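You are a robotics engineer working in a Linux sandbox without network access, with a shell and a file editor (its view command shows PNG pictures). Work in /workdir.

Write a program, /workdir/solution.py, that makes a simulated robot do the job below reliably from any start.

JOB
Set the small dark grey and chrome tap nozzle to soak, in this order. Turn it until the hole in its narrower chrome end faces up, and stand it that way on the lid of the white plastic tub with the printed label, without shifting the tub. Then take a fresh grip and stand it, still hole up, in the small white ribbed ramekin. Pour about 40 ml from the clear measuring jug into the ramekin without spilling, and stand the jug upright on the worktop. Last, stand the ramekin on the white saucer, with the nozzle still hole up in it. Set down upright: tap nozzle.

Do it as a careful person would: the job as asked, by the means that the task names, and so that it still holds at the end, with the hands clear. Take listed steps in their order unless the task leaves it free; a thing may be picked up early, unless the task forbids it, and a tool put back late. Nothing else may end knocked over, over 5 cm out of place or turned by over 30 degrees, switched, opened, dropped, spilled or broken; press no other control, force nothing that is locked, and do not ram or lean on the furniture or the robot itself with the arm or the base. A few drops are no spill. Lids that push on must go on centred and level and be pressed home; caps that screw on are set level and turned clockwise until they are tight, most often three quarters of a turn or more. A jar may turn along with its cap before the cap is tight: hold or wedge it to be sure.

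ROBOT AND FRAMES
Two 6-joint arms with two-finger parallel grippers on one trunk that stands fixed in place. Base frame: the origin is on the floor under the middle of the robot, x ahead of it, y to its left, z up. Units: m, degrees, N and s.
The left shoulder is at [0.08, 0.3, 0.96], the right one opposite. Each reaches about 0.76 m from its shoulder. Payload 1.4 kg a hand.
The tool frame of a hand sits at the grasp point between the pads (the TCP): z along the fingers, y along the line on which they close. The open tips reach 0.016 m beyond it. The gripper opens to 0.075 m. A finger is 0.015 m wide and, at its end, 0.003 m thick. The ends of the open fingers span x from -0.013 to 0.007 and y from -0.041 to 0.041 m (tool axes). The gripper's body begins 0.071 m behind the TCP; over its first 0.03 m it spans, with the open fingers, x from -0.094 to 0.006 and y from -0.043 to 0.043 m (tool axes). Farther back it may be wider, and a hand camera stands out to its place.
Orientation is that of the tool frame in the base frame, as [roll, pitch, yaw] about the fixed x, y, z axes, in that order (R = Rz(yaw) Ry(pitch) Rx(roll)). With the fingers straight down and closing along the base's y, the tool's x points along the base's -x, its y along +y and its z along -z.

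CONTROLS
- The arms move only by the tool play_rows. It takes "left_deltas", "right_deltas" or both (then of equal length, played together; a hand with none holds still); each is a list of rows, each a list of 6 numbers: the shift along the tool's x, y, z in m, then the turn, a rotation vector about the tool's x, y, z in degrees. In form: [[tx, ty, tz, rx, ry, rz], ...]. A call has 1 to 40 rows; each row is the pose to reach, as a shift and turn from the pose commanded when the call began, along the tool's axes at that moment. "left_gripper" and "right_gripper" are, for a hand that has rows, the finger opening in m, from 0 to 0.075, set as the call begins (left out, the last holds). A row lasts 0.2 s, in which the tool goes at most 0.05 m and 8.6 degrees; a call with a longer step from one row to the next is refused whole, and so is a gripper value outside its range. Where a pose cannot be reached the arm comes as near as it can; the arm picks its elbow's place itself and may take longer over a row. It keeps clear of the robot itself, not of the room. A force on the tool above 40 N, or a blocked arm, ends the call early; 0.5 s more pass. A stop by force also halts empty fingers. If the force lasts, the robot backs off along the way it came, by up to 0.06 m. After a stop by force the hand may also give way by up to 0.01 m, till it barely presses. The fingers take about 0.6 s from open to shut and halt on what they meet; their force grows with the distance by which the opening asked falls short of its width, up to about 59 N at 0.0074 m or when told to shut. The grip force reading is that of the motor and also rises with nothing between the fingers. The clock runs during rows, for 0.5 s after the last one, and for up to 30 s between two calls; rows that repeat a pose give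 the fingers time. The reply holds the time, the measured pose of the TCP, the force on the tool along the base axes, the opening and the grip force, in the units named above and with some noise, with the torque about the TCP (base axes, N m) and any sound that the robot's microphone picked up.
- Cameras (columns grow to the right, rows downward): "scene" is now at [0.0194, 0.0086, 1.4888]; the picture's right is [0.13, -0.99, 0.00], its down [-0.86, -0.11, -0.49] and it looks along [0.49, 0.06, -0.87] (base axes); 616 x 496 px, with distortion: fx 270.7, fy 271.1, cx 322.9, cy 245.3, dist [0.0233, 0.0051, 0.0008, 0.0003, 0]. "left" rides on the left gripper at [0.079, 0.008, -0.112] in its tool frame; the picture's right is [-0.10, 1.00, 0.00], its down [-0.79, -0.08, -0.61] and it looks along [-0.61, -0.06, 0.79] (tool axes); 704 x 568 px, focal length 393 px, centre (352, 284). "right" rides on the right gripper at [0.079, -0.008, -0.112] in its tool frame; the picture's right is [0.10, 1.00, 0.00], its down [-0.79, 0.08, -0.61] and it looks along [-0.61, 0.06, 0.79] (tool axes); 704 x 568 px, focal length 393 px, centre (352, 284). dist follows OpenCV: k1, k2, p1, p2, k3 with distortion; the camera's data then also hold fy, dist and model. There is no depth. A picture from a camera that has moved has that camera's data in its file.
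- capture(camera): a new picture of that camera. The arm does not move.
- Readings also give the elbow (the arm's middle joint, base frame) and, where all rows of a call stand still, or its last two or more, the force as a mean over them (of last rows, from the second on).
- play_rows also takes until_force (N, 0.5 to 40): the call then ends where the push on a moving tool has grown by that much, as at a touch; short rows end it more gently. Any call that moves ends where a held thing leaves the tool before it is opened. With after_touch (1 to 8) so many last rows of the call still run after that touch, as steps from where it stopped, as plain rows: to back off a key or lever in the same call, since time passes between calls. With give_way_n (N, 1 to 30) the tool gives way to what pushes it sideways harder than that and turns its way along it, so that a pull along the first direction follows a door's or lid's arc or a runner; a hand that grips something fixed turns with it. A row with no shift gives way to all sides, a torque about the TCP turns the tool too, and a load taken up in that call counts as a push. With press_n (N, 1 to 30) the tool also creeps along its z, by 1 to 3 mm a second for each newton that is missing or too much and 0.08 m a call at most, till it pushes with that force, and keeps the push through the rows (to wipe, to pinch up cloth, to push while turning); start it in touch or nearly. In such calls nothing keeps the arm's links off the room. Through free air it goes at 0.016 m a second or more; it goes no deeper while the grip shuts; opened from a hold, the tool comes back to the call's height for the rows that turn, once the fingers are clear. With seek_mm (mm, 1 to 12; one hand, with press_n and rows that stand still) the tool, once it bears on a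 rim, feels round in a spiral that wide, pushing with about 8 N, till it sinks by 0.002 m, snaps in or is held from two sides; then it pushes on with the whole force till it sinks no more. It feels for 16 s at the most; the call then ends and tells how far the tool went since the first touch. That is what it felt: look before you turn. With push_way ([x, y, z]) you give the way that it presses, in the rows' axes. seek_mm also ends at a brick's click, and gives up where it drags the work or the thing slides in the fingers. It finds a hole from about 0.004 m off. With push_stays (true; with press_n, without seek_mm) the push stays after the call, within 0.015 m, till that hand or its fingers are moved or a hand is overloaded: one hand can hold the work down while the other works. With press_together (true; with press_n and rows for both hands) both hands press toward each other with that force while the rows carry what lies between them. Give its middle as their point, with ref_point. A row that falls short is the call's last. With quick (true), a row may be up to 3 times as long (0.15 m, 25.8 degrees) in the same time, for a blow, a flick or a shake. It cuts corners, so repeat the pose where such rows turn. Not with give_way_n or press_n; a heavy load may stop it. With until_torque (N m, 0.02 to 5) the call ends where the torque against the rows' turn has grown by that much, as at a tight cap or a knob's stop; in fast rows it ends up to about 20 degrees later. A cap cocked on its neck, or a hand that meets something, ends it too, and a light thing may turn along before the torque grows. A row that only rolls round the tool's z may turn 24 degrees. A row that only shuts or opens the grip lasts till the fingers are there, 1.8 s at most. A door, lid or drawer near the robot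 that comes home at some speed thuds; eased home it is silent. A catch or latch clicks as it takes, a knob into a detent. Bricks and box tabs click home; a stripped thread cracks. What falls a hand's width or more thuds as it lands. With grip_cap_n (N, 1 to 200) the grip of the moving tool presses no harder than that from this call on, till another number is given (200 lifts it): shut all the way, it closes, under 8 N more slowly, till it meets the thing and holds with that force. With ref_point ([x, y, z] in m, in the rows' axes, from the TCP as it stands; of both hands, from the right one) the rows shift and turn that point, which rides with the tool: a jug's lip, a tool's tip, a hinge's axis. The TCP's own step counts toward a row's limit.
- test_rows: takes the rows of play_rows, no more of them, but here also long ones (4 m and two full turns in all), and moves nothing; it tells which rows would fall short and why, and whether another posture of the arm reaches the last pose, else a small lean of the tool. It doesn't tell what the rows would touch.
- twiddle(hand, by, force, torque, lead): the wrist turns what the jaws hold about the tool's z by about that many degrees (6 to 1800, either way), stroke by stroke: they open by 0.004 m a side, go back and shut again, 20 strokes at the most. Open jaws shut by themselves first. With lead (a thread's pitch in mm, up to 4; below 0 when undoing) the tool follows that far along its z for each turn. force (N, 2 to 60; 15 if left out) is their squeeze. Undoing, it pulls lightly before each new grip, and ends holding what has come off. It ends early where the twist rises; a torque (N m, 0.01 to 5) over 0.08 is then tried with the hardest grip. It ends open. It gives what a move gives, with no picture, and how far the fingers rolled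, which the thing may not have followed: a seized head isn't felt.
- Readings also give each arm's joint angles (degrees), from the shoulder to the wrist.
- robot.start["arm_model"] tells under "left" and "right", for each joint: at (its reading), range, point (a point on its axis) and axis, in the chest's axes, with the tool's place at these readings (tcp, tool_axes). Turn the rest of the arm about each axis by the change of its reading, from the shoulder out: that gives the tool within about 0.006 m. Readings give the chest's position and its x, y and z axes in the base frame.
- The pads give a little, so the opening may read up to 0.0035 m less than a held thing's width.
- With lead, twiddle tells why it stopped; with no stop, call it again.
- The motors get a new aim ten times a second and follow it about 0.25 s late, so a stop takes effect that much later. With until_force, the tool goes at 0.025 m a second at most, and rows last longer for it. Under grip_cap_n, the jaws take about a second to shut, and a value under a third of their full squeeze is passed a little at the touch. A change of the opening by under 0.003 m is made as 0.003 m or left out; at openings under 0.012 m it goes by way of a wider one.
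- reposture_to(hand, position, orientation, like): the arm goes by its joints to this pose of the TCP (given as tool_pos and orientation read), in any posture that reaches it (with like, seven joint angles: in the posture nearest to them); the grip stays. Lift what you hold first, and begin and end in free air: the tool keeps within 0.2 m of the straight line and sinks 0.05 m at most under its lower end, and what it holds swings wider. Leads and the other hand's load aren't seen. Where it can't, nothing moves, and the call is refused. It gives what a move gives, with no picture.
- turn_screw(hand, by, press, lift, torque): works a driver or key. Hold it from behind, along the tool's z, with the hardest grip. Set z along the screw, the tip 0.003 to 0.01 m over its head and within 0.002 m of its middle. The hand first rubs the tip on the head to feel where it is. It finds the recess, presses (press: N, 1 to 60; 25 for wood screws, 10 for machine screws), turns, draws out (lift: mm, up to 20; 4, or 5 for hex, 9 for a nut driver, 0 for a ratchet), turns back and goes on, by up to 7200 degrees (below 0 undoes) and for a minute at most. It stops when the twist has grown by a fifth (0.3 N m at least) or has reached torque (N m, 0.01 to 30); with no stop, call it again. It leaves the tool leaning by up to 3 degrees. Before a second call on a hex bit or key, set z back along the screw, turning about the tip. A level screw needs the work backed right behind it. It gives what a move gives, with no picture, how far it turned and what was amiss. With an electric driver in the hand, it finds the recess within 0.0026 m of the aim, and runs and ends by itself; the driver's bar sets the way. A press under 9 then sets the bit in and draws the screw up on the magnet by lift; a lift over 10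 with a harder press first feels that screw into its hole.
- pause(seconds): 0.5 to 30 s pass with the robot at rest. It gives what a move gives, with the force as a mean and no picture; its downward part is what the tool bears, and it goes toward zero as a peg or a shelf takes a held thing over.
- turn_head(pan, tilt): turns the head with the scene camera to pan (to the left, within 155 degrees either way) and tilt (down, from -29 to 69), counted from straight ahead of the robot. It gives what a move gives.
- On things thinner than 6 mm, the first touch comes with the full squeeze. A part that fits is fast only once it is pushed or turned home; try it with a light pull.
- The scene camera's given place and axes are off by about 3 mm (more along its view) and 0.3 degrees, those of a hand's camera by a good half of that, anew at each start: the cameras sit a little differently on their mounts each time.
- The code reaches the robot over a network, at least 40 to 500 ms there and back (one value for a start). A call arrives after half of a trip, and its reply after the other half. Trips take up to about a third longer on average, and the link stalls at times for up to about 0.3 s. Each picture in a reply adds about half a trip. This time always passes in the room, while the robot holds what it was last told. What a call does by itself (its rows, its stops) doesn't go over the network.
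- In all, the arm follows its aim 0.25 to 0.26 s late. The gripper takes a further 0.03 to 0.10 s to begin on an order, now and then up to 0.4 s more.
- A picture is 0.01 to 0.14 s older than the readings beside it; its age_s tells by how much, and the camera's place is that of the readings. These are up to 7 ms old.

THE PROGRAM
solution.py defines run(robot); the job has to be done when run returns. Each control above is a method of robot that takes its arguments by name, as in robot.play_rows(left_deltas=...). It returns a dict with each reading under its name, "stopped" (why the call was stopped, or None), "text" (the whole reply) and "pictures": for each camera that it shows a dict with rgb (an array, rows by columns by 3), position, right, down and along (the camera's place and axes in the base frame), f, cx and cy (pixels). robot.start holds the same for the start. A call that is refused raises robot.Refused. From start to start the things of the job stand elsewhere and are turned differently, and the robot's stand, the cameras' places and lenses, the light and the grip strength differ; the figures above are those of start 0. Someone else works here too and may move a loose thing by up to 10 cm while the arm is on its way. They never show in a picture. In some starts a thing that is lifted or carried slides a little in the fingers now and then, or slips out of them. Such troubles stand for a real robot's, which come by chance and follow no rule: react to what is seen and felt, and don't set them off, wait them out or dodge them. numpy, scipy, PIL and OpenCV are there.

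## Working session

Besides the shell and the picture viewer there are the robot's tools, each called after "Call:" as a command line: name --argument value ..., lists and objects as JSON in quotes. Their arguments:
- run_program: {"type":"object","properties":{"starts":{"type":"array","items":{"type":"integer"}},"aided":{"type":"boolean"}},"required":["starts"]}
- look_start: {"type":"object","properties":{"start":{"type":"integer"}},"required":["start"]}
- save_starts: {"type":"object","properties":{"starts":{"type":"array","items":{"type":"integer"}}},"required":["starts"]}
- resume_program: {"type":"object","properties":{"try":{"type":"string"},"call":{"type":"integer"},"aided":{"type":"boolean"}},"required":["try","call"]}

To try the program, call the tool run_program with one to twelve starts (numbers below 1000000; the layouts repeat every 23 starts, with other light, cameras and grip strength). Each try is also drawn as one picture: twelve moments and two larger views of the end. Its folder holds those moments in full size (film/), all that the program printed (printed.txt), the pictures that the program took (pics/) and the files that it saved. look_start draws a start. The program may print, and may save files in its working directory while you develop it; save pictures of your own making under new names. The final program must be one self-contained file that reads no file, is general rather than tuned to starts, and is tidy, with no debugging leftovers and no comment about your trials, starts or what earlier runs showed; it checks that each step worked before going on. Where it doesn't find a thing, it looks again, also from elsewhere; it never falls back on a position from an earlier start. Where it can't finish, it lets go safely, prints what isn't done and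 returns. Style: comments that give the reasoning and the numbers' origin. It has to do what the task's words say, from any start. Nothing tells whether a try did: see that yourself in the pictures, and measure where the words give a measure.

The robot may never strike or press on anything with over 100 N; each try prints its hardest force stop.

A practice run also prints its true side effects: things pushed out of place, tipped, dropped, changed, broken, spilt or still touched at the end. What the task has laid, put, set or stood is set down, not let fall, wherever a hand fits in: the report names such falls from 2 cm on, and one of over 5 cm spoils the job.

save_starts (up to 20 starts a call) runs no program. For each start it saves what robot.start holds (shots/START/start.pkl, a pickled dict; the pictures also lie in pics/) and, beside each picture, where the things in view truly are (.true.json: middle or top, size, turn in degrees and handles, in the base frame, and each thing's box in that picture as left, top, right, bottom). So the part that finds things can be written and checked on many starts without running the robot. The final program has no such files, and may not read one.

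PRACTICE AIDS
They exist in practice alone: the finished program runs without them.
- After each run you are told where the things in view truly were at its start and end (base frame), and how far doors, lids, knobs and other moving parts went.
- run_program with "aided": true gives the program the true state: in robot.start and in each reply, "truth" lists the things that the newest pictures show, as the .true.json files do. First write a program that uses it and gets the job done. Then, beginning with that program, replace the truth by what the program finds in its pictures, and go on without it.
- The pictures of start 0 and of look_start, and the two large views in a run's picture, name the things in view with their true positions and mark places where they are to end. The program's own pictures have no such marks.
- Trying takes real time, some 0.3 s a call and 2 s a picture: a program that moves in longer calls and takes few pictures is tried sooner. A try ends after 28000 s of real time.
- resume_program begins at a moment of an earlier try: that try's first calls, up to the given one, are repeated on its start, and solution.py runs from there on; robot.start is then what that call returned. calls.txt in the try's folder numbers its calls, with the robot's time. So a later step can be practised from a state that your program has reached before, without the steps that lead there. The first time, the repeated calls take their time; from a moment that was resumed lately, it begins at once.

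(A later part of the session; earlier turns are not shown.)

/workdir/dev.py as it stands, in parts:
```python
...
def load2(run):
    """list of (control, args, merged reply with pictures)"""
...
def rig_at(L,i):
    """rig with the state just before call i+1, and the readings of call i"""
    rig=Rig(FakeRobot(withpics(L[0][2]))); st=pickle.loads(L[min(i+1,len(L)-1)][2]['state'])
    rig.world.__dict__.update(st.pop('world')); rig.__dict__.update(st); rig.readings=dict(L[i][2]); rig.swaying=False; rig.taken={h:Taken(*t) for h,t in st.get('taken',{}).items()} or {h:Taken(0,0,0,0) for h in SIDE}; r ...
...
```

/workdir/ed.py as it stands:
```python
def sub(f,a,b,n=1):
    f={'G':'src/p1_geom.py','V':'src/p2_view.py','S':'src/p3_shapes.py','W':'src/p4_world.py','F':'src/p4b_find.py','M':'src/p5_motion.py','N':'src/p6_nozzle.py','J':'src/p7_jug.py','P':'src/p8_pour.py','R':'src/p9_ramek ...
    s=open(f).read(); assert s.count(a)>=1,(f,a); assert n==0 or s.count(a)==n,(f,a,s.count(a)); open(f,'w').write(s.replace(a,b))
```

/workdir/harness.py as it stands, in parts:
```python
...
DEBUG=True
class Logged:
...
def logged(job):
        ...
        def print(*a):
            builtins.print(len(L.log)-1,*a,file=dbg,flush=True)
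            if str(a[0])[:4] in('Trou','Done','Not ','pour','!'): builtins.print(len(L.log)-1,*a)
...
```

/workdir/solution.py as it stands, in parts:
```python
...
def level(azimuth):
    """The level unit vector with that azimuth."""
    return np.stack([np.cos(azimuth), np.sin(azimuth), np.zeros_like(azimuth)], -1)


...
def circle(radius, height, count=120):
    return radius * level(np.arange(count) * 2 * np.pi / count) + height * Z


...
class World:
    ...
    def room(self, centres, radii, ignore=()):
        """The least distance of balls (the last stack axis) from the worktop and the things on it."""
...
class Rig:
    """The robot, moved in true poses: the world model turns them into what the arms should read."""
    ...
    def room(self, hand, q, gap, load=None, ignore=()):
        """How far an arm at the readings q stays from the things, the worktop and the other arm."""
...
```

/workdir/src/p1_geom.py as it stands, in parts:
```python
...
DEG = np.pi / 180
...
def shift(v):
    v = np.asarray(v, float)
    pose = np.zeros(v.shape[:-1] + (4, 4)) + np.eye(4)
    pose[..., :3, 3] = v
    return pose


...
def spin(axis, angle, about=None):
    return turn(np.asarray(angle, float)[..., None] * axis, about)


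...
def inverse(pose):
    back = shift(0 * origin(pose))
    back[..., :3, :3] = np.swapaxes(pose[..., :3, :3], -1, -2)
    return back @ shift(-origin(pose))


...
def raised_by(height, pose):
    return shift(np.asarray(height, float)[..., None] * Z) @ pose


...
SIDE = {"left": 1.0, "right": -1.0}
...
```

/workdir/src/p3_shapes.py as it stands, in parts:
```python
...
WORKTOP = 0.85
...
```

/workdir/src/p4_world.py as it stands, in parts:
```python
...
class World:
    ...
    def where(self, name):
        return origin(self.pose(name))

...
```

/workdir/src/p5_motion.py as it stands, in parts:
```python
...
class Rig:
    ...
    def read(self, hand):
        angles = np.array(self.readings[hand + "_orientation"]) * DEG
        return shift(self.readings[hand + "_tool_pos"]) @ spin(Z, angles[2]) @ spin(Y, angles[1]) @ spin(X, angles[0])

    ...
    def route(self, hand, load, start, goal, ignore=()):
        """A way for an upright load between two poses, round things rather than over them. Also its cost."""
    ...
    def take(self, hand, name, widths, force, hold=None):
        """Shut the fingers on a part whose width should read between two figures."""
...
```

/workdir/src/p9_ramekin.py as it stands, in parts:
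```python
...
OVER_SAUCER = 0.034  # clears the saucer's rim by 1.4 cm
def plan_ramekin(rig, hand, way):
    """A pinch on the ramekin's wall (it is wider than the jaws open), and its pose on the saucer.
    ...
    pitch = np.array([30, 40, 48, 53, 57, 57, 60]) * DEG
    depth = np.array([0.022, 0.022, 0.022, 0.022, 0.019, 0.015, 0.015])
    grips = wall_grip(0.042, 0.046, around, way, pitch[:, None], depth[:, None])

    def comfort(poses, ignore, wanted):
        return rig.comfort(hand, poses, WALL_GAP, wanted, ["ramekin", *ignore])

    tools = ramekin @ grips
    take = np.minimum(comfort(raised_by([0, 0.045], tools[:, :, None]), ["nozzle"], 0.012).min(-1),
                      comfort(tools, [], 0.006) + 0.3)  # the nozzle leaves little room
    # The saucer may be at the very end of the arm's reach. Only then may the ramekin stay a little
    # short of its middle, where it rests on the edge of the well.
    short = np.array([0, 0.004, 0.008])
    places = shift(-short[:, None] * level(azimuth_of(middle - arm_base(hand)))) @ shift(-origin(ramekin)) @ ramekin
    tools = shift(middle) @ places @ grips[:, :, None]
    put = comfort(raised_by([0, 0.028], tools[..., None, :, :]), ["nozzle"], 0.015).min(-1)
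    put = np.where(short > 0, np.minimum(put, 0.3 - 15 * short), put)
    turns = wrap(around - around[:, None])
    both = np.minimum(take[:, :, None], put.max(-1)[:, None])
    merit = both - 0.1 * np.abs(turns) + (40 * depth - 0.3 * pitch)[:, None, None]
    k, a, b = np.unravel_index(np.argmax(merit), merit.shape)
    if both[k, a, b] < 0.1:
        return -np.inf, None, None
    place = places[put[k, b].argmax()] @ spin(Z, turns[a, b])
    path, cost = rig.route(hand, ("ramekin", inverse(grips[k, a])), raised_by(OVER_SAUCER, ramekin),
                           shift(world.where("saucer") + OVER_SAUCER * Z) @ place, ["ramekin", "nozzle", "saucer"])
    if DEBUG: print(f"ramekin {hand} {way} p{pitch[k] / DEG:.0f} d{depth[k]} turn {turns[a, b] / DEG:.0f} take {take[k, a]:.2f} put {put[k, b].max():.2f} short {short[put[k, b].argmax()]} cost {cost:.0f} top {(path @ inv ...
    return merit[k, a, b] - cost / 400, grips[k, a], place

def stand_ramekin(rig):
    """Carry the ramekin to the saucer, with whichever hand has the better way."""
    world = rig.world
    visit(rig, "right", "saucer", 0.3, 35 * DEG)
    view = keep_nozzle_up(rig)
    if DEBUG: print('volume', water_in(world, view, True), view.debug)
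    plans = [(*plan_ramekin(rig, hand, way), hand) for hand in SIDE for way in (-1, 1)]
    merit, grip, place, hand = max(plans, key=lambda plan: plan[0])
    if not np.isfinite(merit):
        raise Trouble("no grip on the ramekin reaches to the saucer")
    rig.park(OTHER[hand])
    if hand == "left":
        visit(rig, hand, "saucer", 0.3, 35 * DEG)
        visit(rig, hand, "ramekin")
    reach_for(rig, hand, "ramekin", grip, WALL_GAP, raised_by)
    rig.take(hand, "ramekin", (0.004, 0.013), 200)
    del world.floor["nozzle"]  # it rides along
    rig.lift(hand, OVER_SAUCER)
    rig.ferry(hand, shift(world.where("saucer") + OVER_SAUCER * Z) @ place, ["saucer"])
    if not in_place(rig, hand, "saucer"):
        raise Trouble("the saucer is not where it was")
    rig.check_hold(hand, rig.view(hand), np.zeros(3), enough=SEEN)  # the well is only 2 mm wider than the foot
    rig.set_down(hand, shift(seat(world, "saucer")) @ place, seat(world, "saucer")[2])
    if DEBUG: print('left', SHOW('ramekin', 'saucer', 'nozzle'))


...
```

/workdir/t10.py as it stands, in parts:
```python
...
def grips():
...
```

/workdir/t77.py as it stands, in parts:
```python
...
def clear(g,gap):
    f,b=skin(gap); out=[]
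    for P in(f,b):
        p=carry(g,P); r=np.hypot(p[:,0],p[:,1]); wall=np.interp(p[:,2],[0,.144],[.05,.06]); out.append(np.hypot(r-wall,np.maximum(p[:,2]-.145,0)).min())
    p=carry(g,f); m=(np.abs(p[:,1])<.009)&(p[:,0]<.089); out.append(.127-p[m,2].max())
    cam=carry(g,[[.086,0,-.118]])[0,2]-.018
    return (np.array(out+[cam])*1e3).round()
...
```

```bash
cd /workdir && cat t75.py; python t75.py 030; python t75.py 025; python t75.py 023
```

```text
# all sudden shifts of held things in the tool frame
from dev import *
for d in sorted(glob.glob('runs/019*')+glob.glob('runs/023*')+glob.glob('runs/025*')+sum([glob.glob('runs/'+a+'*') for a in sys.argv[1:]],[])):
    L,_=load2(d[5:]); cur={}; out=[]
    for i,(n,kw,r) in enumerate(L[:-1]):
        s=L[i+1][2].get('state')
        if not s or 'truth' not in r: continue
        st=pickle.loads(s)
        if n=='play_rows' and 'left the tool' in (r.get('stopped') or ''): out.append(f"OUT@{i}({r['stopped'][11:17]} of {len(kw.get('left_deltas',kw.get('right_deltas')))})")
        for h in SIDE:
            if h in st['held']:
                name=st['held'][h][0]
                if h not in cur:
                    W=World.__new__(World); W.__dict__.update(st['world']); cur[h]=[name,W,None,i]
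                t=tru(r,NAMES[name])
                if t and n=='play_rows':
                    T=cur[h][1].arm(h,readq(r,h))[0]; p=carry(inverse(T),[t['centre']])[0]*1e3; g=r[h+'_finger_gap']*1e3
                    if cur[h][2] is not None and np.linalg.norm((p-cur[h][2][0])[[0,2]])>5.5:
                        out.append(f"{name[:3]}{'R' if g<6 and name=='jug' else ''}@{i}(+{i-cur[h][3]}){(p-cur[h][2][0]).round().astype(int)} g{cur[h][2][1]:.1f}>{g:.1f} down{(-T[2,:3]).round(1)}")
                    cur[h][2]=p,g
            else: cur.pop(h,None)
    if out: print(d[5:8],d[-3:],' | '.join(out))
019 100 noz@56(+2)[3 3 5] g32.0>32.0 down[-0.7  0.2  0.7]
019 101 jug@162(+51)[ 7 -3  4] g9.3>9.3 down[0.9 0.  0.4]
019 104 ram@195(+1)[4 2 4] g7.8>7.0 down[0.8 0.  0.6]
019 105 jug@96(+5)[ 6 -8 -5] g9.4>9.4 down[0.9 0.  0.4]
023 109 noz@27(+2)[-1  3  9] g31.6>31.1 down[-0.7  0.2  0.6] | jug@136(+14)[ 2 -1  5] g9.5>9.2 down[ 0.6 -0.7  0.3] | jug@187(+65)[ 4 -2 14] g8.9>8.1 down[0.9 0.1 0.4]
023 111 jug@176(+66)[6 0 2] g9.5>9.5 down[0.9 0.  0.4] | jug@180(+70)[4 0 3] g9.5>9.5 down[0.9 0.  0.4]
023 114 ram@205(+1)[2 1 7] g8.7>7.3 down[0.8 0.  0.6]
023 115 OUT@26(row 8  of 8) | noz@43(+1)[ 1 -1 18] g31.5>31.2 down[0.6 0.  0.8] | jug@142(+5)[18 -6  4] g9.5>9.5 down[0.9 0.  0.4] | jug@202(+65)[ 9 -2  5] g9.5>9.5 down[0.9 0.1 0.4]
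023 116 ram@206(+1)[5 1 4] g8.5>7.7 down[0.8 0.  0.6]
023 117 OUT@57(row 10 of 24)
025 118 OUT@68(row 9  of 10) | jug@142(+4)[7 0 1] g9.6>9.6 down[0.9 0.  0.4]
025 119 noz@36(+2)[6 2 1] g31.4>31.4 down[-0.7  0.2  0.7] | jugR@98(+2)[-6 -2  3] g3.4>3.4 down[ 0.4 -0.   0.9]
025 120 OUT@35(row 8  of 8) | noz@51(+2)[-7  4 -5] g31.9>31.6 down[ 0.3 -0.7  0.7] | jug@149(+8)[ 3  1 10] g9.3>8.1 down[ 0.6 -0.7  0.3] | OUT@208(row 5  of 24)
025 121 jug@166(+68)[ 3 -1  5] g9.5>9.5 down[0.9 0.  0.4] | jug@167(+69)[ 9  2 -3] g9.5>9.5 down[0.9 0.  0.4]
025 122 noz@40(+3)[-5  1  3] g30.9>30.6 down[-0.9 -0.   0.4]
025 123 noz@35(+2)[1 5 6] g31.5>31.5 down[-0.8  0.2  0.6]
025 124 jugR@99(+2)[  6 -10   0] g4.6>4.6 down[0.4 0.  0.9] | jug@192(+69)[ 7 -1  4] g9.4>9.4 down[0.9 0.  0.4]
030 128 jug@106(+5)[ 4 -6 -4] g9.7>9.7 down[ 0.9 -0.   0.4] | jug@166(+65)[-4  7  4] g9.5>9.5 down[0.9 0.  0.4]
030 129 jug@196(+72)[ 8 -2  8] g9.5>9.5 down[0.9 0.  0.4] | OUT@223(row 20 of 21) | OUT@241(row 18 of 20)
030 131 jug@160(+63)[ 6 -4  3] g9.4>9.4 down[0.9 0.  0.4]
030 132 jug@140(+8)[10 -1  2] g9.5>9.5 down[ 0.6 -0.7  0.3]
030 133 jug@105(+5)[ 5  3 -3] g9.2>9.5 down[ 0.9 -0.   0.4] | jug@108(+8)[ 3 -3  6] g9.5>9.2 down[ 0.6 -0.7  0.3]
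019 100 noz@56(+2)[3 3 5] g32.0>32.0 down[-0.7  0.2  0.7]
019 101 jug@162(+51)[ 7 -3  4] g9.3>9.3 down[0.9 0.  0.4]
019 104 ram@195(+1)[4 2 4] g7.8>7.0 down[0.8 0.  0.6]
019 105 jug@96(+5)[ 6 -8 -5] g9.4>9.4 down[0.9 0.  0.4]
023 109 noz@27(+2)[-1  3  9] g31.6>31.1 down[-0.7  0.2  0.6] | jug@136(+14)[ 2 -1  5] g9.5>9.2 down[ 0.6 -0.7  0.3] | jug@187(+65)[ 4 -2 14] g8.9>8.1 down[0.9 0.1 0.4]
023 111 jug@176(+66)[6 0 2] g9.5>9.5 down[0.9 0.  0.4] | jug@180(+70)[4 0 3] g9.5>9.5 down[0.9 0.  0.4]
023 114 ram@205(+1)[2 1 7] g8.7>7.3 down[0.8 0.  0.6]
023 115 OUT@26(row 8  of 8) | noz@43(+1)[ 1 -1 18] g31.5>31.2 down[0.6 0.  0.8] | jug@142(+5)[18 -6  4] g9.5>9.5 down[0.9 0.  0.4] | jug@202(+65)[ 9 -2  5] g9.5>9.5 down[0.9 0.1 0.4]
023 116 ram@206(+1)[5 1 4] g8.5>7.7 down[0.8 0.  0.6]
023 117 OUT@57(row 10 of 24)
025 118 OUT@68(row 9  of 10) | jug@142(+4)[7 0 1] g9.6>9.6 down[0.9 0.  0.4]
025 118 OUT@68(row 9  of 10) | jug@142(+4)[7 0 1] g9.6>9.6 down[0.9 0.  0.4]
025 119 noz@36(+2)[6 2 1] g31.4>31.4 down[-0.7  0.2  0.7] | jugR@98(+2)[-6 -2  3] g3.4>3.4 down[ 0.4 -0.   0.9]
025 119 noz@36(+2)[6 2 1] g31.4>31.4 down[-0.7  0.2  0.7] | jugR@98(+2)[-6 -2  3] g3.4>3.4 down[ 0.4 -0.   0.9]
025 120 OUT@35(row 8  of 8) | noz@51(+2)[-7  4 -5] g31.9>31.6 down[ 0.3 -0.7  0.7] | jug@149(+8)[ 3  1 10] g9.3>8.1 down[ 0.6 -0.7  0.3] | OUT@208(row 5  of 24)
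025 120 OUT@35(row 8  of 8) | noz@51(+2)[-7  4 -5] g31.9>31.6 down[ 0.3 -0.7  0.7] | jug@149(+8)[ 3  1 10] g9.3>8.1 down[ 0.6 -0.7  0.3] | OUT@208(row 5  of 24)
025 121 jug@166(+68)[ 3 -1  5] g9.5>9.5 down[0.9 0.  0.4] | jug@167(+69)[ 9  2 -3] g9.5>9.5 down[0.9 0.  0.4]
025 121 jug@166(+68)[ 3 -1  5] g9.5>9.5 down[0.9 0.  0.4] | jug@167(+69)[ 9  2 -3] g9.5>9.5 down[0.9 0.  0.4]
025 122 noz@40(+3)[-5  1  3] g30.9>30.6 down[-0.9 -0.   0.4]
025 122 noz@40(+3)[-5  1  3] g30.9>30.6 down[-0.9 -0.   0.4]
025 123 noz@35(+2)[1 5 6] g31.5>31.5 down[-0.8  0.2  0.6]
025 123 noz@35(+2)[1 5 6] g31.5>31.5 down[-0.8  0.2  0.6]
025 124 jugR@99(+2)[  6 -10   0] g4.6>4.6 down[0.4 0.  0.9] | jug@192(+69)[ 7 -1  4] g9.4>9.4 down[0.9 0.  0.4]
025 124 jugR@99(+2)[  6 -10   0] g4.6>4.6 down[0.4 0.  0.9] | jug@192(+69)[ 7 -1  4] g9.4>9.4 down[0.9 0.  0.4]
019 100 noz@56(+2)[3 3 5] g32.0>32.0 down[-0.7  0.2  0.7]
019 101 jug@162(+51)[ 7 -3  4] g9.3>9.3 down[0.9 0.  0.4]
019 104 ram@195(+1)[4 2 4] g7.8>7.0 down[0.8 0.  0.6]
019 105 jug@96(+5)[ 6 -8 -5] g9.4>9.4 down[0.9 0.  0.4]
023 109 noz@27(+2)[-1  3  9] g31.6>31.1 down[-0.7  0.2  0.6] | jug@136(+14)[ 2 -1  5] g9.5>9.2 down[ 0.6 -0.7  0.3] | jug@187(+65)[ 4 -2 14] g8.9>8.1 down[0.9 0.1 0.4]
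023 109 noz@27(+2)[-1  3  9] g31.6>31.1 down[-0.7  0.2  0.6] | jug@136(+14)[ 2 -1  5] g9.5>9.2 down[ 0.6 -0.7  0.3] | jug@187(+65)[ 4 -2 14] g8.9>8.1 down[0.9 0.1 0.4]
023 111 jug@176(+66)[6 0 2] g9.5>9.5 down[0.9 0.  0.4] | jug@180(+70)[4 0 3] g9.5>9.5 down[0.9 0.  0.4]
023 111 jug@176(+66)[6 0 2] g9.5>9.5 down[0.9 0.  0.4] | jug@180(+70)[4 0 3] g9.5>9.5 down[0.9 0.  0.4]
023 114 ram@205(+1)[2 1 7] g8.7>7.3 down[0.8 0.  0.6]
023 114 ram@205(+1)[2 1 7] g8.7>7.3 down[0.8 0.  0.6]
023 115 OUT@26(row 8  of 8) | noz@43(+1)[ 1 -1 18] g31.5>31.2 down[0.6 0.  0.8] | jug@142(+5)[18 -6  4] g9.5>9.5 down[0.9 0.  0.4] | jug@202(+65)[ 9 -2  5] g9.5>9.5 down[0.9 0.1 0.4]
023 115 OUT@26(row 8  of 8) | noz@43(+1)[ 1 -1 18] g31.5>31.2 down[0.6 0.  0.8] | jug@142(+5)[18 -6  4] g9.5>9.5 down[0.9 0.  0.4] | jug@202(+65)[ 9 -2  5] g9.5>9.5 down[0.9 0.1 0.4]
023 116 ram@206(+1)[5 1 4] g8.5>7.7 down[0.8 0.  0.6]
023 116 ram@206(+1)[5 1 4] g8.5>7.7 down[0.8 0.  0.6]
023 117 OUT@57(row 10 of 24)
023 117 OUT@57(row 10 of 24)
025 118 OUT@68(row 9  of 10) | jug@142(+4)[7 0 1] g9.6>9.6 down[0.9 0.  0.4]
025 119 noz@36(+2)[6 2 1] g31.4>31.4 down[-0.7  0.2  0.7] | jugR@98(+2)[-6 -2  3] g3.4>3.4 down[ 0.4 -0.   0.9]
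025 120 OUT@35(row 8  of 8) | noz@51(+2)[-7  4 -5] g31.9>31.6 down[ 0.3 -0.7  0.7] | jug@149(+8)[ 3  1 10] g9.3>8.1 down[ 0.6 -0.7  0.3] | OUT@208(row 5  of 24)
025 121 jug@166(+68)[ 3 -1  5] g9.5>9.5 down[0.9 0.  0.4] | jug@167(+69)[ 9  2 -3] g9.5>9.5 down[0.9 0.  0.4]
025 122 noz@40(+3)[-5  1  3] g30.9>30.6 down[-0.9 -0.   0.4]
025 123 noz@35(+2)[1 5 6] g31.5>31.5 down[-0.8  0.2  0.6]
025 124 jugR@99(+2)[  6 -10   0] g4.6>4.6 down[0.4 0.  0.9] | jug@192(+69)[ 7 -1  4] g9.4>9.4 down[0.9 0.  0.4]
```

```bash
cd /workdir && cat > m4.py <<'E'
from ed import sub
s=open('src/p9_ramekin.py').read()
a=s.index('    merit = both - 0.1'); b=s.index('def stand_ramekin')
new='''    merits = np.where(both > 0.1, both - 0.1 * np.abs(turns), -np.inf) + (25 * depth - 0.3 * pitch)[:, None, None]
    best = -np.inf, None, None
    for k in np.argsort(-merits.max((1, 2))):  # the way counts too: a low one is the safest
        a, b = np.unravel_index(merits[k].argmax(), turns.shape)
        if merits[k, a, b] > best[0]:
            place = places[put[k, b].argmax()] @ spin(Z, turns[a, b])
            path, cost = rig.route(hand, ("ramekin", inverse(grips[k, a])), raised_by(OVER_SAUCER, ramekin),
                                   shift(world.where("saucer") + OVER_SAUCER * Z) @ place, ["ramekin", "nozzle", "saucer"])
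            if DEBUG: print(f"ramekin {hand} {way} p{pitch[k] / DEG:.0f} d{depth[k]} turn {turns[a, b] / DEG:.0f} take {take[k, a]:.2f} put {put[k, b].max():.2f} short {short[put[k, b].argmax()]} cost {cost:.0f} top {(path @ inverse(grips[k, a]))[:, 2, 3].max() - WORKTOP:.3f} merit {merits[k, a, b] - cost / 400:.2f}")
            best = max(best, (merits[k, a, b] - cost / 400, grips[k, a], place), key=lambda plan: plan[0])
    return best


'''
open('src/p9_ramekin.py','w').write(s[:a]+new+s[b:])
sub('R','''["nozzle"], 0.015).min(-1)
    put =''','''["nozzle"], 0.012).min(-1)
    put =''')
E
python m4.py; cat > t88.py <<'E'
from dev import *
import dev
for d in sorted(sum([glob.glob('runs/'+a+'*') for a in sys.argv[1:]],[])):
    L,_=load2(d[5:]); ls=[l for l in open(d+'/dbg.txt') if l.split()[1]=='ramekin' and 'take' in l]
    if not ls: continue
    i=int(ls[0].split()[0]); out=[]; dev.print=out.append
    rig=rig_at(L,i); t=time.time(); [plan_ramekin(rig,h,w)[0] for h in SIDE for w in (-1,1)]
    print(d[-3:],max(out,key=lambda l:float(l.split()[-1])),len(out),round(time.time()-t))
E
python t88.py 025 > o1.txt & python t88.py 030 > o2.txt; wait; cat o1.txt o2.txt | cut -c1-140
```

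```text
118 ramekin right 1 p57 d0.015 turn 0 take 1.00 put 1.00 short 0.0 cost 68 top 0.034 merit 0.91 4 10
119 ramekin right -1 p57 d0.015 turn 0 take 1.00 put 1.00 short 0.0 cost 13 top 0.034 merit 1.04 6 8
121 ramekin right 1 p48 d0.022 turn 0 take 1.00 put 0.90 short 0.0 cost 26 top 0.034 merit 1.13 4 8
122 ramekin right -1 p57 d0.015 turn 0 take 1.00 put 1.00 short 0.0 cost 19 top 0.034 merit 1.03 2 10
123 ramekin right -1 p40 d0.022 turn 0 take 1.00 put 1.00 short 0.0 cost 9 top 0.034 merit 1.32 2 10
124 ramekin left -1 p57 d0.015 turn 0 take 1.00 put 1.00 short 0.0 cost 12 top 0.034 merit 1.05 6 30
125 ramekin right -1 p57 d0.015 turn 0 take 1.00 put 1.00 short 0.0 cost 22 top 0.034 merit 1.02 6 10
126 ramekin right -1 p57 d0.015 turn 0 take 0.97 put 0.78 short 0.0 cost 129 top 0.119 merit 0.53 4 14
127 ramekin right -1 p57 d0.015 turn 0 take 1.00 put 1.00 short 0.0 cost 100 top 0.106 merit 0.83 6 11
128 ramekin right -1 p60 d0.015 turn 0 take 0.46 put 0.50 short 0.0 cost 26 top 0.034 merit 0.46 3 16
129 ramekin right -1 p48 d0.022 turn 0 take 1.00 put 0.90 short 0.0 cost 74 top 0.094 merit 1.01 7 11
130 ramekin right -1 p57 d0.015 turn 0 take 1.00 put 1.00 short 0.0 cost 25 top 0.034 merit 1.01 4 9
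131 ramekin right -1 p57 d0.015 turn 0 take 1.00 put 1.00 short 0.0 cost 162 top 0.109 merit 0.67 4 7
132 ramekin right -1 p60 d0.015 turn 0 take 0.46 put 0.78 short 0.0 cost 20 top 0.034 merit 0.47 4 12
133 ramekin right -1 p57 d0.015 turn 0 take 1.00 put 1.00 short 0.0 cost 9 top 0.034 merit 1.05 5 11
134 ramekin right -1 p60 d0.015 turn 0 take 0.46 put 0.67 short 0.0 cost 214 top 0.121 merit -0.01 6 10
135 ramekin right -1 p40 d0.022 turn 0 take 1.00 put 1.00 short 0.0 cost 12 top 0.034 merit 1.31 2 7
```

```bash
cd /workdir && cat > m5.py <<'E'
from ed import sub
sub('R','[30, 40, 48, 53, 57, 57, 60]','[30, 40, 48, 54, 57, 57, 60]')
sub('R','''["nozzle"], 0.012).min(-1)
    put =''','''["nozzle"], 0.01).min(-1)
    put =''')
sub('R','''["nozzle"], 0.012).min(-1),''','''["nozzle"], 0.01).min(-1),''')
E
python m5.py; python t88.py 025 > o1.txt & python t88.py 030 > o2.txt; wait; cat o1.txt o2.txt | cut -c1-140
```

```text
118 ramekin right 1 p57 d0.019 turn 0 take 0.99 put 1.00 short 0.0 cost 88 top 0.034 merit 0.94 4 9
119 ramekin right 1 p54 d0.022 turn 0 take 1.00 put 0.94 short 0.0 cost 15 top 0.034 merit 1.17 6 10
121 ramekin right 1 p54 d0.022 turn 0 take 1.00 put 0.94 short 0.0 cost 13 top 0.034 merit 1.18 5 11
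122 ramekin right -1 p57 d0.019 turn -6 take 0.99 put 1.00 short 0.0 cost 22 top 0.034 merit 1.10 2 9
123 ramekin right -1 p40 d0.022 turn 0 take 1.00 put 1.00 short 0.0 cost 9 top 0.034 merit 1.32 3 10
124 ramekin left -1 p57 d0.019 turn 0 take 0.90 put 1.00 short 0.0 cost 9 top 0.034 merit 1.05 6 34
125 ramekin right 1 p57 d0.019 turn 6 take 0.99 put 0.99 short 0.0 cost 45 top 0.034 merit 1.04 7 13
126 ramekin right -1 p57 d0.015 turn 0 take 0.97 put 0.78 short 0.0 cost 129 top 0.119 merit 0.53 6 16
127 ramekin right -1 p54 d0.022 turn 0 take 0.97 put 0.94 short 0.0 cost 97 top 0.106 merit 0.97 6 16
128 ramekin right -1 p60 d0.015 turn 0 take 0.55 put 0.60 short 0.0 cost 26 top 0.034 merit 0.55 3 16
129 ramekin right -1 p48 d0.022 turn 0 take 1.00 put 1.00 short 0.0 cost 74 top 0.094 merit 1.11 7 11
130 ramekin right -1 p57 d0.019 turn 0 take 0.99 put 1.00 short 0.0 cost 21 top 0.034 merit 1.11 4 12
131 ramekin right -1 p57 d0.015 turn 0 take 1.00 put 1.00 short 0.0 cost 162 top 0.109 merit 0.67 7 10
132 ramekin right -1 p60 d0.015 turn 0 take 0.55 put 0.78 short 0.0 cost 20 top 0.034 merit 0.56 3 11
133 ramekin right 1 p54 d0.022 turn 0 take 0.97 put 0.94 short 0.0 cost 9 top 0.034 merit 1.19 5 9
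134 ramekin right -1 p60 d0.015 turn 0 take 0.55 put 0.69 short 0.0 cost 214 top 0.121 merit 0.08 6 10
135 ramekin right -1 p40 d0.022 turn 0 take 1.00 put 1.00 short 0.0 cost 12 top 0.034 merit 1.31 2 8
```

```bash
cd /workdir && cp -r src bak/src6 && cat > e14.py <<'E'
_rng=np.random.default_rng(1); _n={}
def fake(rig,name):
    W=rig.world; p=W.where(name); r={'bowl':.095,'tub':.05,'ramekin':.046,'saucer':.075,'jug':.06}[name]; h={'bowl':.08,'tub':.08,'ramekin':.04,'saucer':.015,'jug':.06}[name]
    for _ in range(400):
        d=_rng.uniform(.03,.09)*level(np.array(_rng.uniform(0,6.3))); c=p+d
        if (.42<c[0]<.56 or name=='saucer' and .55<c[0]<p[0]+.005) and W.room((circle(r,h,24)+c)[None],0.,[name,'nozzle','worktop'])[0]>.01: break
    else: print('!','no fake for',name); return
    W.x[W.slot[name][:2]]+=d[:2]
    if W.host==name: W.x[W.slot['nozzle'][:2]]+=d[:2]
    print('!','fake',name,(d[:2]*1e3).round())
_reach=reach_for
def reach_for(rig,hand,name,*a):
    thing=rig.world.host if name=='nozzle' else name
    if thing and ('r',name,thing) not in _n: _n['r',name,thing]=1; fake(rig,thing)
    return _reach(rig,hand,name,*a)
_take=Rig.take
def take(rig,hand,name,widths,*a):
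    host=rig.world.host; _take(rig,hand,name,widths,*a)
    thing={'nozzle':'ramekin' if host=='tub' else 'tub','jug':'ramekin' if widths[1]>.01 else None,'ramekin':'saucer'}[name]
    if thing and ('t',name,thing) not in _n: _n['t',name,thing]=1; fake(rig,thing)
Rig.take=take
_job=run
def job(robot):
    global _rng; _n.clear(); _rng=np.random.default_rng(int(robot.start['left_tool_pos'][0]*1e4)); _job(robot)
run=logged(job)
E
cat src/p*.py harness.py e14.py > solution.py; python -c "import solution"
```

```text
(no output)
```

Call:
run_program --starts '[131,136,137]' --aided true

```text
start 131: the program ran to its end; ended at 205 s after 92 calls; force stops 0; side effects: noodle bowl tipped; noodle bowl was pushed out of place; picture: runs/031_start131/film.png
truly, at the start (base frame, m): tap nozzle middle [0.555, -0.202, 0.876], turned 159.0 degrees; tub lid middle [0.457, -0.028, 0.936], turned 160.0 degrees; ramekin top [0.508, 0.109, 0.858], turned 105.0 degrees; measuring jug middle [0.479, 0.277, 0.922], turned 107.0 degrees; ramekin middle [0.508, 0.109, 0.873], turned 105.0 degrees; right worktop top [0.72, -0.05, 0.85], turned -90.0 degrees; used saucer top [0.672, 0.0, 0.856], turned -15.0 degrees; noodle bowl middle [0.55, -0.2, 0.892], turned -90.0 degrees; scouring paste tub middle [0.457, -0.028, 0.896], turned 160.0 degrees; rice bowl middle [0.52, -0.61, 0.884], turned -90.0 degrees; teaspoon middle [0.685, 0.305, 0.857], turned -68.0 degrees; top drawer middle [0.674, 0.35, 0.734], slid to 0.0 (shut 0.0, open 0.575); tumbler middle [0.715, 0.425, 0.896], turned -90.0 degrees; left food cupboard door middle [0.429, -0.151, 0.486], turned to 0.0 degrees (shut 0.0, open 108.0)
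truly, at the end (base frame, m): tap nozzle middle [0.567, -0.228, 0.876], turned 1.0 degrees; tub lid middle [0.457, -0.028, 0.936], turned 160.0 degrees; ramekin top [0.508, 0.109, 0.858], turned 105.0 degrees; measuring jug middle [0.479, 0.277, 0.922], turned 107.0 degrees; ramekin middle [0.508, 0.109, 0.873], turned 105.0 degrees; right worktop top [0.72, -0.05, 0.85], turned -90.0 degrees; used saucer top [0.672, 0.0, 0.856], turned -15.0 degrees
truly, parts that move: top drawer slides from 0 (shut) to 575 (open) mm: 0 at the start, 0 to 0 on the way, 0 at the end; left food cupboard door turns from 0 (shut) to 108 (open) degrees: 0 at the start, 0 to 0 on the way, 0 at the end; kettle switch turns from 0 (shut) to 14 (open) degrees: 0 at the start, 0 to 0 on the way, 0 at the end; kettle lid turns from 0 (shut) to 82 (open) degrees: -0 at the start, -0 to -0 on the way, -0 at the end; kitchen scale tare button slides from 0 (shut) to 2 (open) mm: -0 at the start, -0 to -0 on the way, -0 at the end; electric pot heat dial turns from 210 (shut) to 0 (open) degrees: 210 at the start, 210 to 210 on the way, 210 at the end
27 ! fake bowl [-60. -40.]
39 Trouble (stand the nozzle hole up on the tub's lid): the fingers missed the nozzle.
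53 Trouble (stand the nozzle hole up on the tub's lid): can't find the bowl.
66 Trouble (stand the nozzle hole up on the tub's lid): can't find the bowl.
79 Trouble (stand the nozzle hole up on the tub's lid): can't find the bowl.
92 Trouble (stand the nozzle hole up on the tub's lid): can't find the bowl.
92 Not done: stand the nozzle hole up on the tub's lid; stand the nozzle in the ramekin; pour 40 ml into the ramekin and stand the jug up; stand the ramekin on the saucer; check the result.

start 136: the program ran to its end; ended at 266 s after 103 calls; force stops 0; side effects: tap nozzle was dropped, not set down; picture: runs/031_start136/film.png
truly, at the start (base frame, m): tap nozzle middle [0.505, -0.402, 0.876], turned 159.0 degrees; tub lid middle [0.378, -0.178, 0.936], turned -47.0 degrees; ramekin top [0.413, -0.032, 0.858], turned -126.0 degrees; measuring jug middle [0.452, 0.139, 0.922], turned 85.0 degrees; ramekin middle [0.413, -0.032, 0.873], turned -126.0 degrees; right worktop top [0.67, -0.25, 0.85], turned -90.0 degrees; used saucer top [0.609, -0.099, 0.856], turned -98.0 degrees; mug middle [0.645, 0.32, 0.897], turned 145.0 degrees; sink plug middle [0.638, 0.433, 0.865], turned -90.0 degrees; tumbler middle [0.665, 0.225, 0.896], turned -90.0 degrees; noodle bowl middle [0.5, -0.4, 0.892], turned -90.0 degrees; rice bowl middle [0.47, -0.81, 0.884], turned -90.0 degrees; top drawer middle [0.624, 0.15, 0.734], slid to 0.0 (shut 0.0, open 0.575); teaspoon middle [0.635, 0.105, 0.857], turned -68.0 degrees; sponge middle [0.76, 0.435, 0.866]; second drawer middle [0.624, 0.15, 0.6], slid to 0.0 (shut 0.0, open 0.575)
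truly, at the end (base frame, m): tap nozzle middle [0.503, -0.402, 0.876], turned 179.0 degrees; tub lid middle [0.378, -0.178, 0.936], turned -47.0 degrees; ramekin top [0.413, -0.032, 0.858], turned -126.0 degrees; measuring jug middle [0.452, 0.139, 0.922], turned 85.0 degrees; ramekin middle [0.413, -0.032, 0.873], turned -126.0 degrees; right worktop top [0.67, -0.25, 0.85], turned -90.0 degrees; used saucer top [0.609, -0.099, 0.856], turned -98.0 degrees; noodle bowl middle [0.5, -0.401, 0.892], turned -90.0 degrees; scouring paste tub middle [0.378, -0.178, 0.896], turned -47.0 degrees; saucer middle [0.609, -0.099, 0.86], turned -98.0 degrees; kettle switch middle [0.743, -0.477, 0.888], turned to 0.0 degrees (shut 0.0, open 14.0); kettle lid middle [0.841, -0.425, 1.065], turned to -0.0 degrees (shut 0.0, open 82.0); kitchen scale tare button middle [0.825, -0.229, 0.869], slid to -0.0 (shut 0.0, open 0.002); kettle middle [0.84, -0.453, 0.964], turned -90.0 degrees
truly, parts that move: top drawer slides from 0 (shut) to 575 (open) mm: 0 at the start, 0 to 0 on the way, 0 at the end; second drawer slides from 0 (shut) to 575 (open) mm: 0 at the start, 0 to 0 on the way, 0 at the end; right food cupboard door turns from 0 (shut) to 108 (open) degrees: 0 at the start, 0 to 0 on the way, 0 at the end; kettle switch turns from 0 (shut) to 14 (open) degrees: 0 at the start, 0 to 0 on the way, 0 at the end; kettle lid turns from 0 (shut) to 82 (open) degrees: -0 at the start, -0 to -0 on the way, -0 at the end; kitchen scale tare button slides from 0 (shut) to 2 (open) mm: -0 at the start, -0 to -0 on the way, -0 at the end; electric pot heat dial turns from 210 (shut) to 0 (open) degrees: 210 at the start, 210 to 210 on the way, 210 at the end; left food cupboard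 door turns from 0 (shut) to 108 (open) degrees: 0 at the start, 0 to 0 on the way, 0 at the end
27 ! fake bowl [25. 82.]
31 Trouble (stand the nozzle hole up on the tub's lid): the nozzle is not where it was.
45 Trouble (stand the nozzle hole up on the tub's lid): the nozzle is not where it was.
60 ! fake tub [63. 23.]
62 Trouble (stand the nozzle hole up on the tub's lid): the nozzle slipped out of the right hand.
83 Trouble (stand the nozzle hole up on the tub's lid): the nozzle slipped out of the right hand.
102 Trouble (stand the nozzle hole up on the tub's lid): the nozzle slipped out of the right hand.
103 Not done: stand the nozzle hole up on the tub's lid; stand the nozzle in the ramekin; pour 40 ml into the ramekin and stand the jug up; stand the ramekin on the saucer; check the result.

start 137: the program ran to its end; ended at 1223 s after 420 calls; force stops 0; side effects: none; picture: runs/031_start137/film.png
truly, at the start (base frame, m): tap nozzle middle [0.555, -0.302, 0.876], turned 159.0 degrees; tub lid middle [0.423, -0.109, 0.936], turned 118.0 degrees; ramekin top [0.512, 0.054, 0.858], turned 122.0 degrees; measuring jug middle [0.463, 0.276, 0.922], turned 160.0 degrees; ramekin middle [0.512, 0.054, 0.873], turned 122.0 degrees; right worktop top [0.72, -0.15, 0.85], turned -90.0 degrees; used saucer top [0.709, -0.09, 0.856], turned 118.0 degrees; scouring paste tub middle [0.423, -0.109, 0.896], turned 118.0 degrees; noodle bowl middle [0.55, -0.3, 0.892], turned -90.0 degrees; mug middle [0.695, 0.42, 0.897], turned 145.0 degrees; sink plug middle [0.688, 0.533, 0.865], turned -90.0 degrees; tumbler middle [0.715, 0.325, 0.896], turned -90.0 degrees; top drawer middle [0.674, 0.25, 0.734], slid to 0.0 (shut 0.0, open 0.575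); teaspoon middle [0.685, 0.205, 0.857], turned -68.0 degrees; left food cupboard door middle [0.429, -0.251, 0.486], turned to 0.0 degrees (shut 0.0, open 108.0); second drawer middle [0.674, 0.25, 0.6], slid to 0.0 (shut 0.0, open 0.575)
truly, at the end (base frame, m): tap nozzle middle [0.49, -0.151, 0.868], turned 45.0 degrees; tub lid middle [0.423, -0.109, 0.936], turned 118.0 degrees; ramekin top [0.512, 0.054, 0.858], turned 122.0 degrees; measuring jug middle [0.463, 0.276, 0.922], turned 160.0 degrees; ramekin middle [0.512, 0.054, 0.873], turned 122.0 degrees; right worktop top [0.72, -0.15, 0.85], turned -90.0 degrees; used saucer top [0.709, -0.09, 0.856], turned 118.0 degrees; noodle bowl middle [0.538, -0.303, 0.892], turned -89.0 degrees; rice bowl middle [0.52, -0.71, 0.884], turned -90.0 degrees; kettle switch middle [0.793, -0.377, 0.888], turned to 0.0 degrees (shut 0.0, open 14.0); electric pot heat dial middle [0.793, -0.68, 0.902], turned to 210.0 degrees (shut 210.0, open 0.0); kettle middle [0.89, -0.353, 0.964], turned -90.0 degrees; kettle lid middle [0.891, -0.325, 1.065], turned to -0.0 degrees (shut 0.0, open 82.0); scouring paste tub middle [0.423, -0.109, 0.896], turned 118.0 degrees; electric pot lid middle [0.923, -0.68, 1.065], turned -90.0 degrees; kettle base middle [0.89, -0.322, 0.861], turned -90.0 degrees
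truly, parts that move: top drawer slides from 0 (shut) to 575 (open) mm: 0 at the start, 0 to 0 on the way, 0 at the end; left food cupboard door turns from 0 (shut) to 108 (open) degrees: 0 at the start, 0 to 0 on the way, 0 at the end; second drawer slides from 0 (shut) to 575 (open) mm: 0 at the start, 0 to 0 on the way, 0 at the end; kettle switch turns from 0 (shut) to 14 (open) degrees: 0 at the start, 0 to 0 on the way, 0 at the end; kettle lid turns from 0 (shut) to 82 (open) degrees: -0 at the start, -0 to -0 on the way, -0 at the end; kitchen scale tare button slides from 0 (shut) to 2 (open) mm: -0 at the start, -0 to -0 on the way, -0 at the end; electric pot heat dial turns from 210 (shut) to 0 (open) degrees: 210 at the start, 210 to 210 on the way, 210 at the end
27 ! fake bowl [-59.  22.]
35 Trouble (stand the nozzle hole up on the tub's lid): something keeps the hand from the nozzle.
54 ! fake tub [ 45. -26.]
155 Trouble (stand the nozzle hole up on the tub's lid): can't find the nozzle.
243 Trouble (stand the nozzle hole up on the tub's lid): can't find the nozzle.
331 Trouble (stand the nozzle hole up on the tub's lid): can't find the nozzle.
419 Trouble (stand the nozzle hole up on the tub's lid): can't find the nozzle.
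420 Not done: stand the nozzle hole up on the tub's lid; stand the nozzle in the ramekin; pour 40 ml into the ramekin and stand the jug up; stand the ramekin on the saucer; check the result.
```

```bash
cd /workdir && for s in 131 136 137; do echo == $s; awk '$1>=24 && $1<=105' runs/031_start$s/dbg.txt | sed 's/np.float64//g; s/array//g' | cut -c1-190 | head -34; done
```

```text
== 131
27 nozzle bowl [ 0.5514 -0.1983  0.857 ] [((0.4), ([ 0.5418, -0.192 , -0.012 ])), ((0.78), ([ 0.5558, -0.2007, -1.6692]))] nozzle:[0.555, -0.202, 0.876] y159 t95
27 plan 65.0 180.0 9.0 0.0 0.5590170039795339 1.0
27 ! fake bowl [-60. -40.]
30   confirm nozzle right {'bowl': False, 'nozzle': False} [0. 0.]
31   confirm nozzle scene {'saucer': True, 'tub': True, 'ramekin': True} [ 0.1541 -0.0919]
37   at [2.2744 0.4712 0.1167] [ 0.4265 -0.5061  0.0591] [ 0.4982 -0.2118  0.8785] nozzle:[0.553, -0.198, 0.89] y82 t138
38 gap 0.0 nozzle:[0.567, -0.228, 0.876] y1 t95
39 Trouble (stand the nozzle hole up on the tub's lid): the fingers missed the nozzle.
53 Trouble (stand the nozzle hole up on the tub's lid): can't find the bowl.
66 Trouble (stand the nozzle hole up on the tub's lid): can't find the bowl.
79 Trouble (stand the nozzle hole up on the tub's lid): can't find the bowl.
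92 Trouble (stand the nozzle hole up on the tub's lid): can't find the bowl.
92 Not done: stand the nozzle hole up on the tub's lid; stand the nozzle in the ramekin; pour 40 ml into the ramekin and stand the jug up; stand the ramekin on the saucer; check the result.
== 136
27 nozzle bowl [ 0.5003 -0.3977  0.857 ] [((0.32), ([ 0.5075, -0.3891, -0.0008])), ((0.76), ([ 0.5051, -0.3995, -1.7071]))] nozzle:[0.505, -0.402, 0.876] y159 t95
27 plan 75.0 180.0 9.0 0.0 0.7071067811921239 0.9697511169261187
27 ! fake bowl [25. 82.]
30   confirm nozzle right {'bowl': False, 'nozzle': False} [0. 0.]
31   confirm nozzle scene {'bowl': False, 'saucer': True, 'tub': True, 'ramekin': True, 'nozzle': False} [ 0.1568 -0.0585]
31 Trouble (stand the nozzle hole up on the tub's lid): the nozzle is not where it was.
41 nozzle bowl [ 0.5012 -0.3979  0.857 ] [((0.35), ([ 0.4907, -0.3869, -0.0006])), ((0.84), ([ 0.5047, -0.3995, -1.6613]))] nozzle:[0.505, -0.402, 0.876] y159 t95
41 plan 75.0 180.0 9.0 0.0 0.7071067811921239 0.9632057670870144
44   confirm nozzle right {'bowl': True, 'nozzle': False} [ 0.7695 -0.0285]
45   confirm nozzle scene {'bowl': True, 'saucer': True, 'tub': True, 'ramekin': True, 'nozzle': False} [ 0.7116 -0.1019]
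45 Trouble (stand the nozzle hole up on the tub's lid): the nozzle is not where it was.
52 nozzle bowl [ 0.5014 -0.3978  0.857 ] [((0.31), ([ 0.4758, -0.4022, -0.0136])), ((0.75), ([ 0.5038, -0.3992, -1.7062]))] nozzle:[0.505, -0.402, 0.876] y159 t95
52 plan 75.0 180.0 9.0 0.0 0.7071067811921239 0.9657150594211342
59   at [ 0.2226  0.6574 -0.4609] [ 0.1744  0.3515 -0.2059] [ 0.5081 -0.3707  0.8785] nozzle:[0.505, -0.402, 0.876] y159 t95
60 gap 0.0316 nozzle:[0.504, -0.402, 0.876] y158 t95
60 ! fake tub [63. 23.]
62 Trouble (stand the nozzle hole up on the tub's lid): the nozzle slipped out of the right hand.
72 nozzle bowl [ 0.5014 -0.3979  0.857 ] [((0.67), ([ 0.4989, -0.3879, -0.0244])), ((0.5), ([ 0.5089, -0.3921, -0.1848]))] nozzle:[0.498, -0.391, 0.887] y-111 t0
72 plan 35.0 0.0 0.0 0.0 1.0 1.0
75   confirm nozzle right {'bowl': True, 'nozzle': False} [-0.1016 -0.0862]
80   at [-0.891   0.5247 -1.0279] [0.0525 0.3666 0.1945] [ 0.4991 -0.3881  0.857 ] nozzle:[0.498, -0.391, 0.887] y-111 t0
81 gap 0.0312 nozzle:[0.498, -0.392, 0.887] y-112 t0
83 Trouble (stand the nozzle hole up on the tub's lid): the nozzle slipped out of the right hand.
90 nozzle bowl [ 0.5015 -0.398   0.857 ] [((0.79), ([ 0.5019, -0.3969,  0.0097])), ((0.49), ([ 0.5124, -0.4014, -0.0181]))] nozzle:[0.501, -0.4, 0.887] y-121 t0
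90 plan 35.0 0.0 -10.0 0.0 1.0 1.0
93   confirm nozzle right {'bowl': True, 'nozzle': False} [-0.044   0.0377]
99   at [-0.6489 -0.9721  0.2926] [-0.2144  0.2696 -0.0564] [ 0.502  -0.3969  0.857 ] nozzle:[0.501, -0.4, 0.887] y-121 t0
100 gap 0.0312 nozzle:[0.501, -0.4, 0.887] y-121 t0
102 Trouble (stand the nozzle hole up on the tub's lid): the nozzle slipped out of the right hand.
103 Not done: stand the nozzle hole up on the tub's lid; stand the nozzle in the ramekin; pour 40 ml into the ramekin and stand the jug up; stand the ramekin on the saucer; check the result.
== 137
27 nozzle bowl [ 0.5516 -0.2983  0.857 ] [((0.36), ([ 0.5379, -0.3054,  0.0024])), ((0.74), ([ 0.5558, -0.3004, -1.6702]))] nozzle:[0.555, -0.302, 0.876] y159 t95
27 plan 70.0 180.0 9.0 0.0 0.7071067811921239 1.0
27 ! fake bowl [-59.  22.]
30   confirm nozzle right {'bowl': False, 'nozzle': False} [0. 0.]
31   confirm nozzle scene {'saucer': True, 'tub': True, 'ramekin': True} [ 0.079 -0.008]
35 Trouble (stand the nozzle hole up on the tub's lid): something keeps the hand from the nozzle.
45 nozzle bowl [ 0.5409 -0.3005  0.857 ] [((0.32), ([ 0.5263, -0.3096,  0.0096])), ((0.78), ([ 0.5351, -0.3014, -1.5733]))] nozzle:[0.534, -0.303, 0.876] y-1 t95
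45 plan 59.99999999999999 180.0 3.0 -10.0 0.35355339059606194 1.0
48   confirm nozzle right {'bowl': False} [0. 0.]
53   at [-2.3782 -0.0194 -1.9835] [-0.1693  0.7951  0.0146] [ 0.5352 -0.2727  0.8785] nozzle:[0.534, -0.304, 0.876] y-1 t95
54 gap 0.0317 nozzle:[0.536, -0.304, 0.877] y-10 t95
54 ! fake tub [ 45. -26.]
59   hold nozzle [ 2.0343 -0.1334 -0.7192] [0.4246 1.4134 0.7282] 0.79
59   est [ 0.4687 -0.1339  1.022 ] 1.1758249240352587 nozzle:[0.469, -0.138, 1.019] y167 t1
60   confirm tub right {'saucer': True, 'ramekin': True} [0.2774 0.0449]
61   confirm tub scene {'saucer': True, 'ramekin': True} [0.3353 0.0446]
65    press [-1.7311 -0.2679  2.7535] 3.3
67 stood [ 0.4678 -0.1341  0.9478] 0.8965277253799212 nozzle:[0.47, -0.138, 0.973] y177 t7
68 left nozzle:[0.49, -0.151, 0.868] y45 t95 lid:[0.423, -0.109, 0.936] y118 t0
74 nozzle tub [ 0.4244 -0.1076  0.945 ] [((0.12), ([ 0.4663, -0.0905,  0.0021])), (0.0, None)] nozzle:[0.49, -0.151, 0.868] y45 t95
77 nozzle tub [ 0.4244 -0.1076  0.945 ] [(0.0, None), (0.0, None)] nozzle:[0.49, -0.151, 0.868] y45 t95
80 nozzle None [ 0.4678 -0.1341  0.85  ] [((0.43), ([ 0.407 , -0.1422, -0.018 ])), ((0.36), ([ 0.5234, -0.1572,  0.6501]))] nozzle:[0.49, -0.151, 0.868] y45 t95
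83 nozzle bowl [ 0.5412 -0.3008  0.857 ] [(0.0, None), (0.0, None)] nozzle:[0.49, -0.151, 0.868] y45 t95
86 nozzle bowl [ 0.5412 -0.3008  0.857 ] [(0.0, None), (0.0, None)] nozzle:[0.49, -0.151, 0.868] y45 t95
89 nozzle ramekin [0.5128 0.0559 0.858 ] [((0.55), ([ 0.5138,  0.0462, -0.0064])), ((0.57), ([0.5175, 0.0446, 2.4507]))] nozzle:[0.49, -0.151, 0.868] y45 t95
92 nozzle ramekin [0.5128 0.0559 0.858 ] [((0.53), ([ 0.513 ,  0.0379, -0.0001])), ((0.48), ([ 0.5227,  0.0413, -3.2066]))] nozzle:[0.49, -0.151, 0.868] y45 t95
95 nozzle None [ 0.3278 -0.1341  0.85  ] [((0.42), ([ 0.4052, -0.1196, -0.0085])), ((0.39), ([ 0.3986, -0.0393,  2.4082]))] nozzle:[0.49, -0.151, 0.868] y45 t95
98 nozzle None [ 0.4678 -0.2741  0.85  ] [((0.22), ([ 0.5307, -0.1865,  0.0022])), ((0.44), ([ 0.4898, -0.1849, -2.2496]))] nozzle:[0.49, -0.151, 0.868] y45 t95
101 nozzle None [0.4678 0.0059 0.85  ] [((0.47), ([ 0.4921,  0.0683, -0.0009])), ((0.26), ([0.3781, 0.0552, 0.2704]))] nozzle:[0.49, -0.151, 0.868] y45 t95
104 nozzle None [ 0.6078 -0.1341  0.85  ] [(0.0, None), ((0.18), ([ 0.6034, -0.0863, -1.3667]))] nozzle:[0.49, -0.151, 0.868] y45 t95
```

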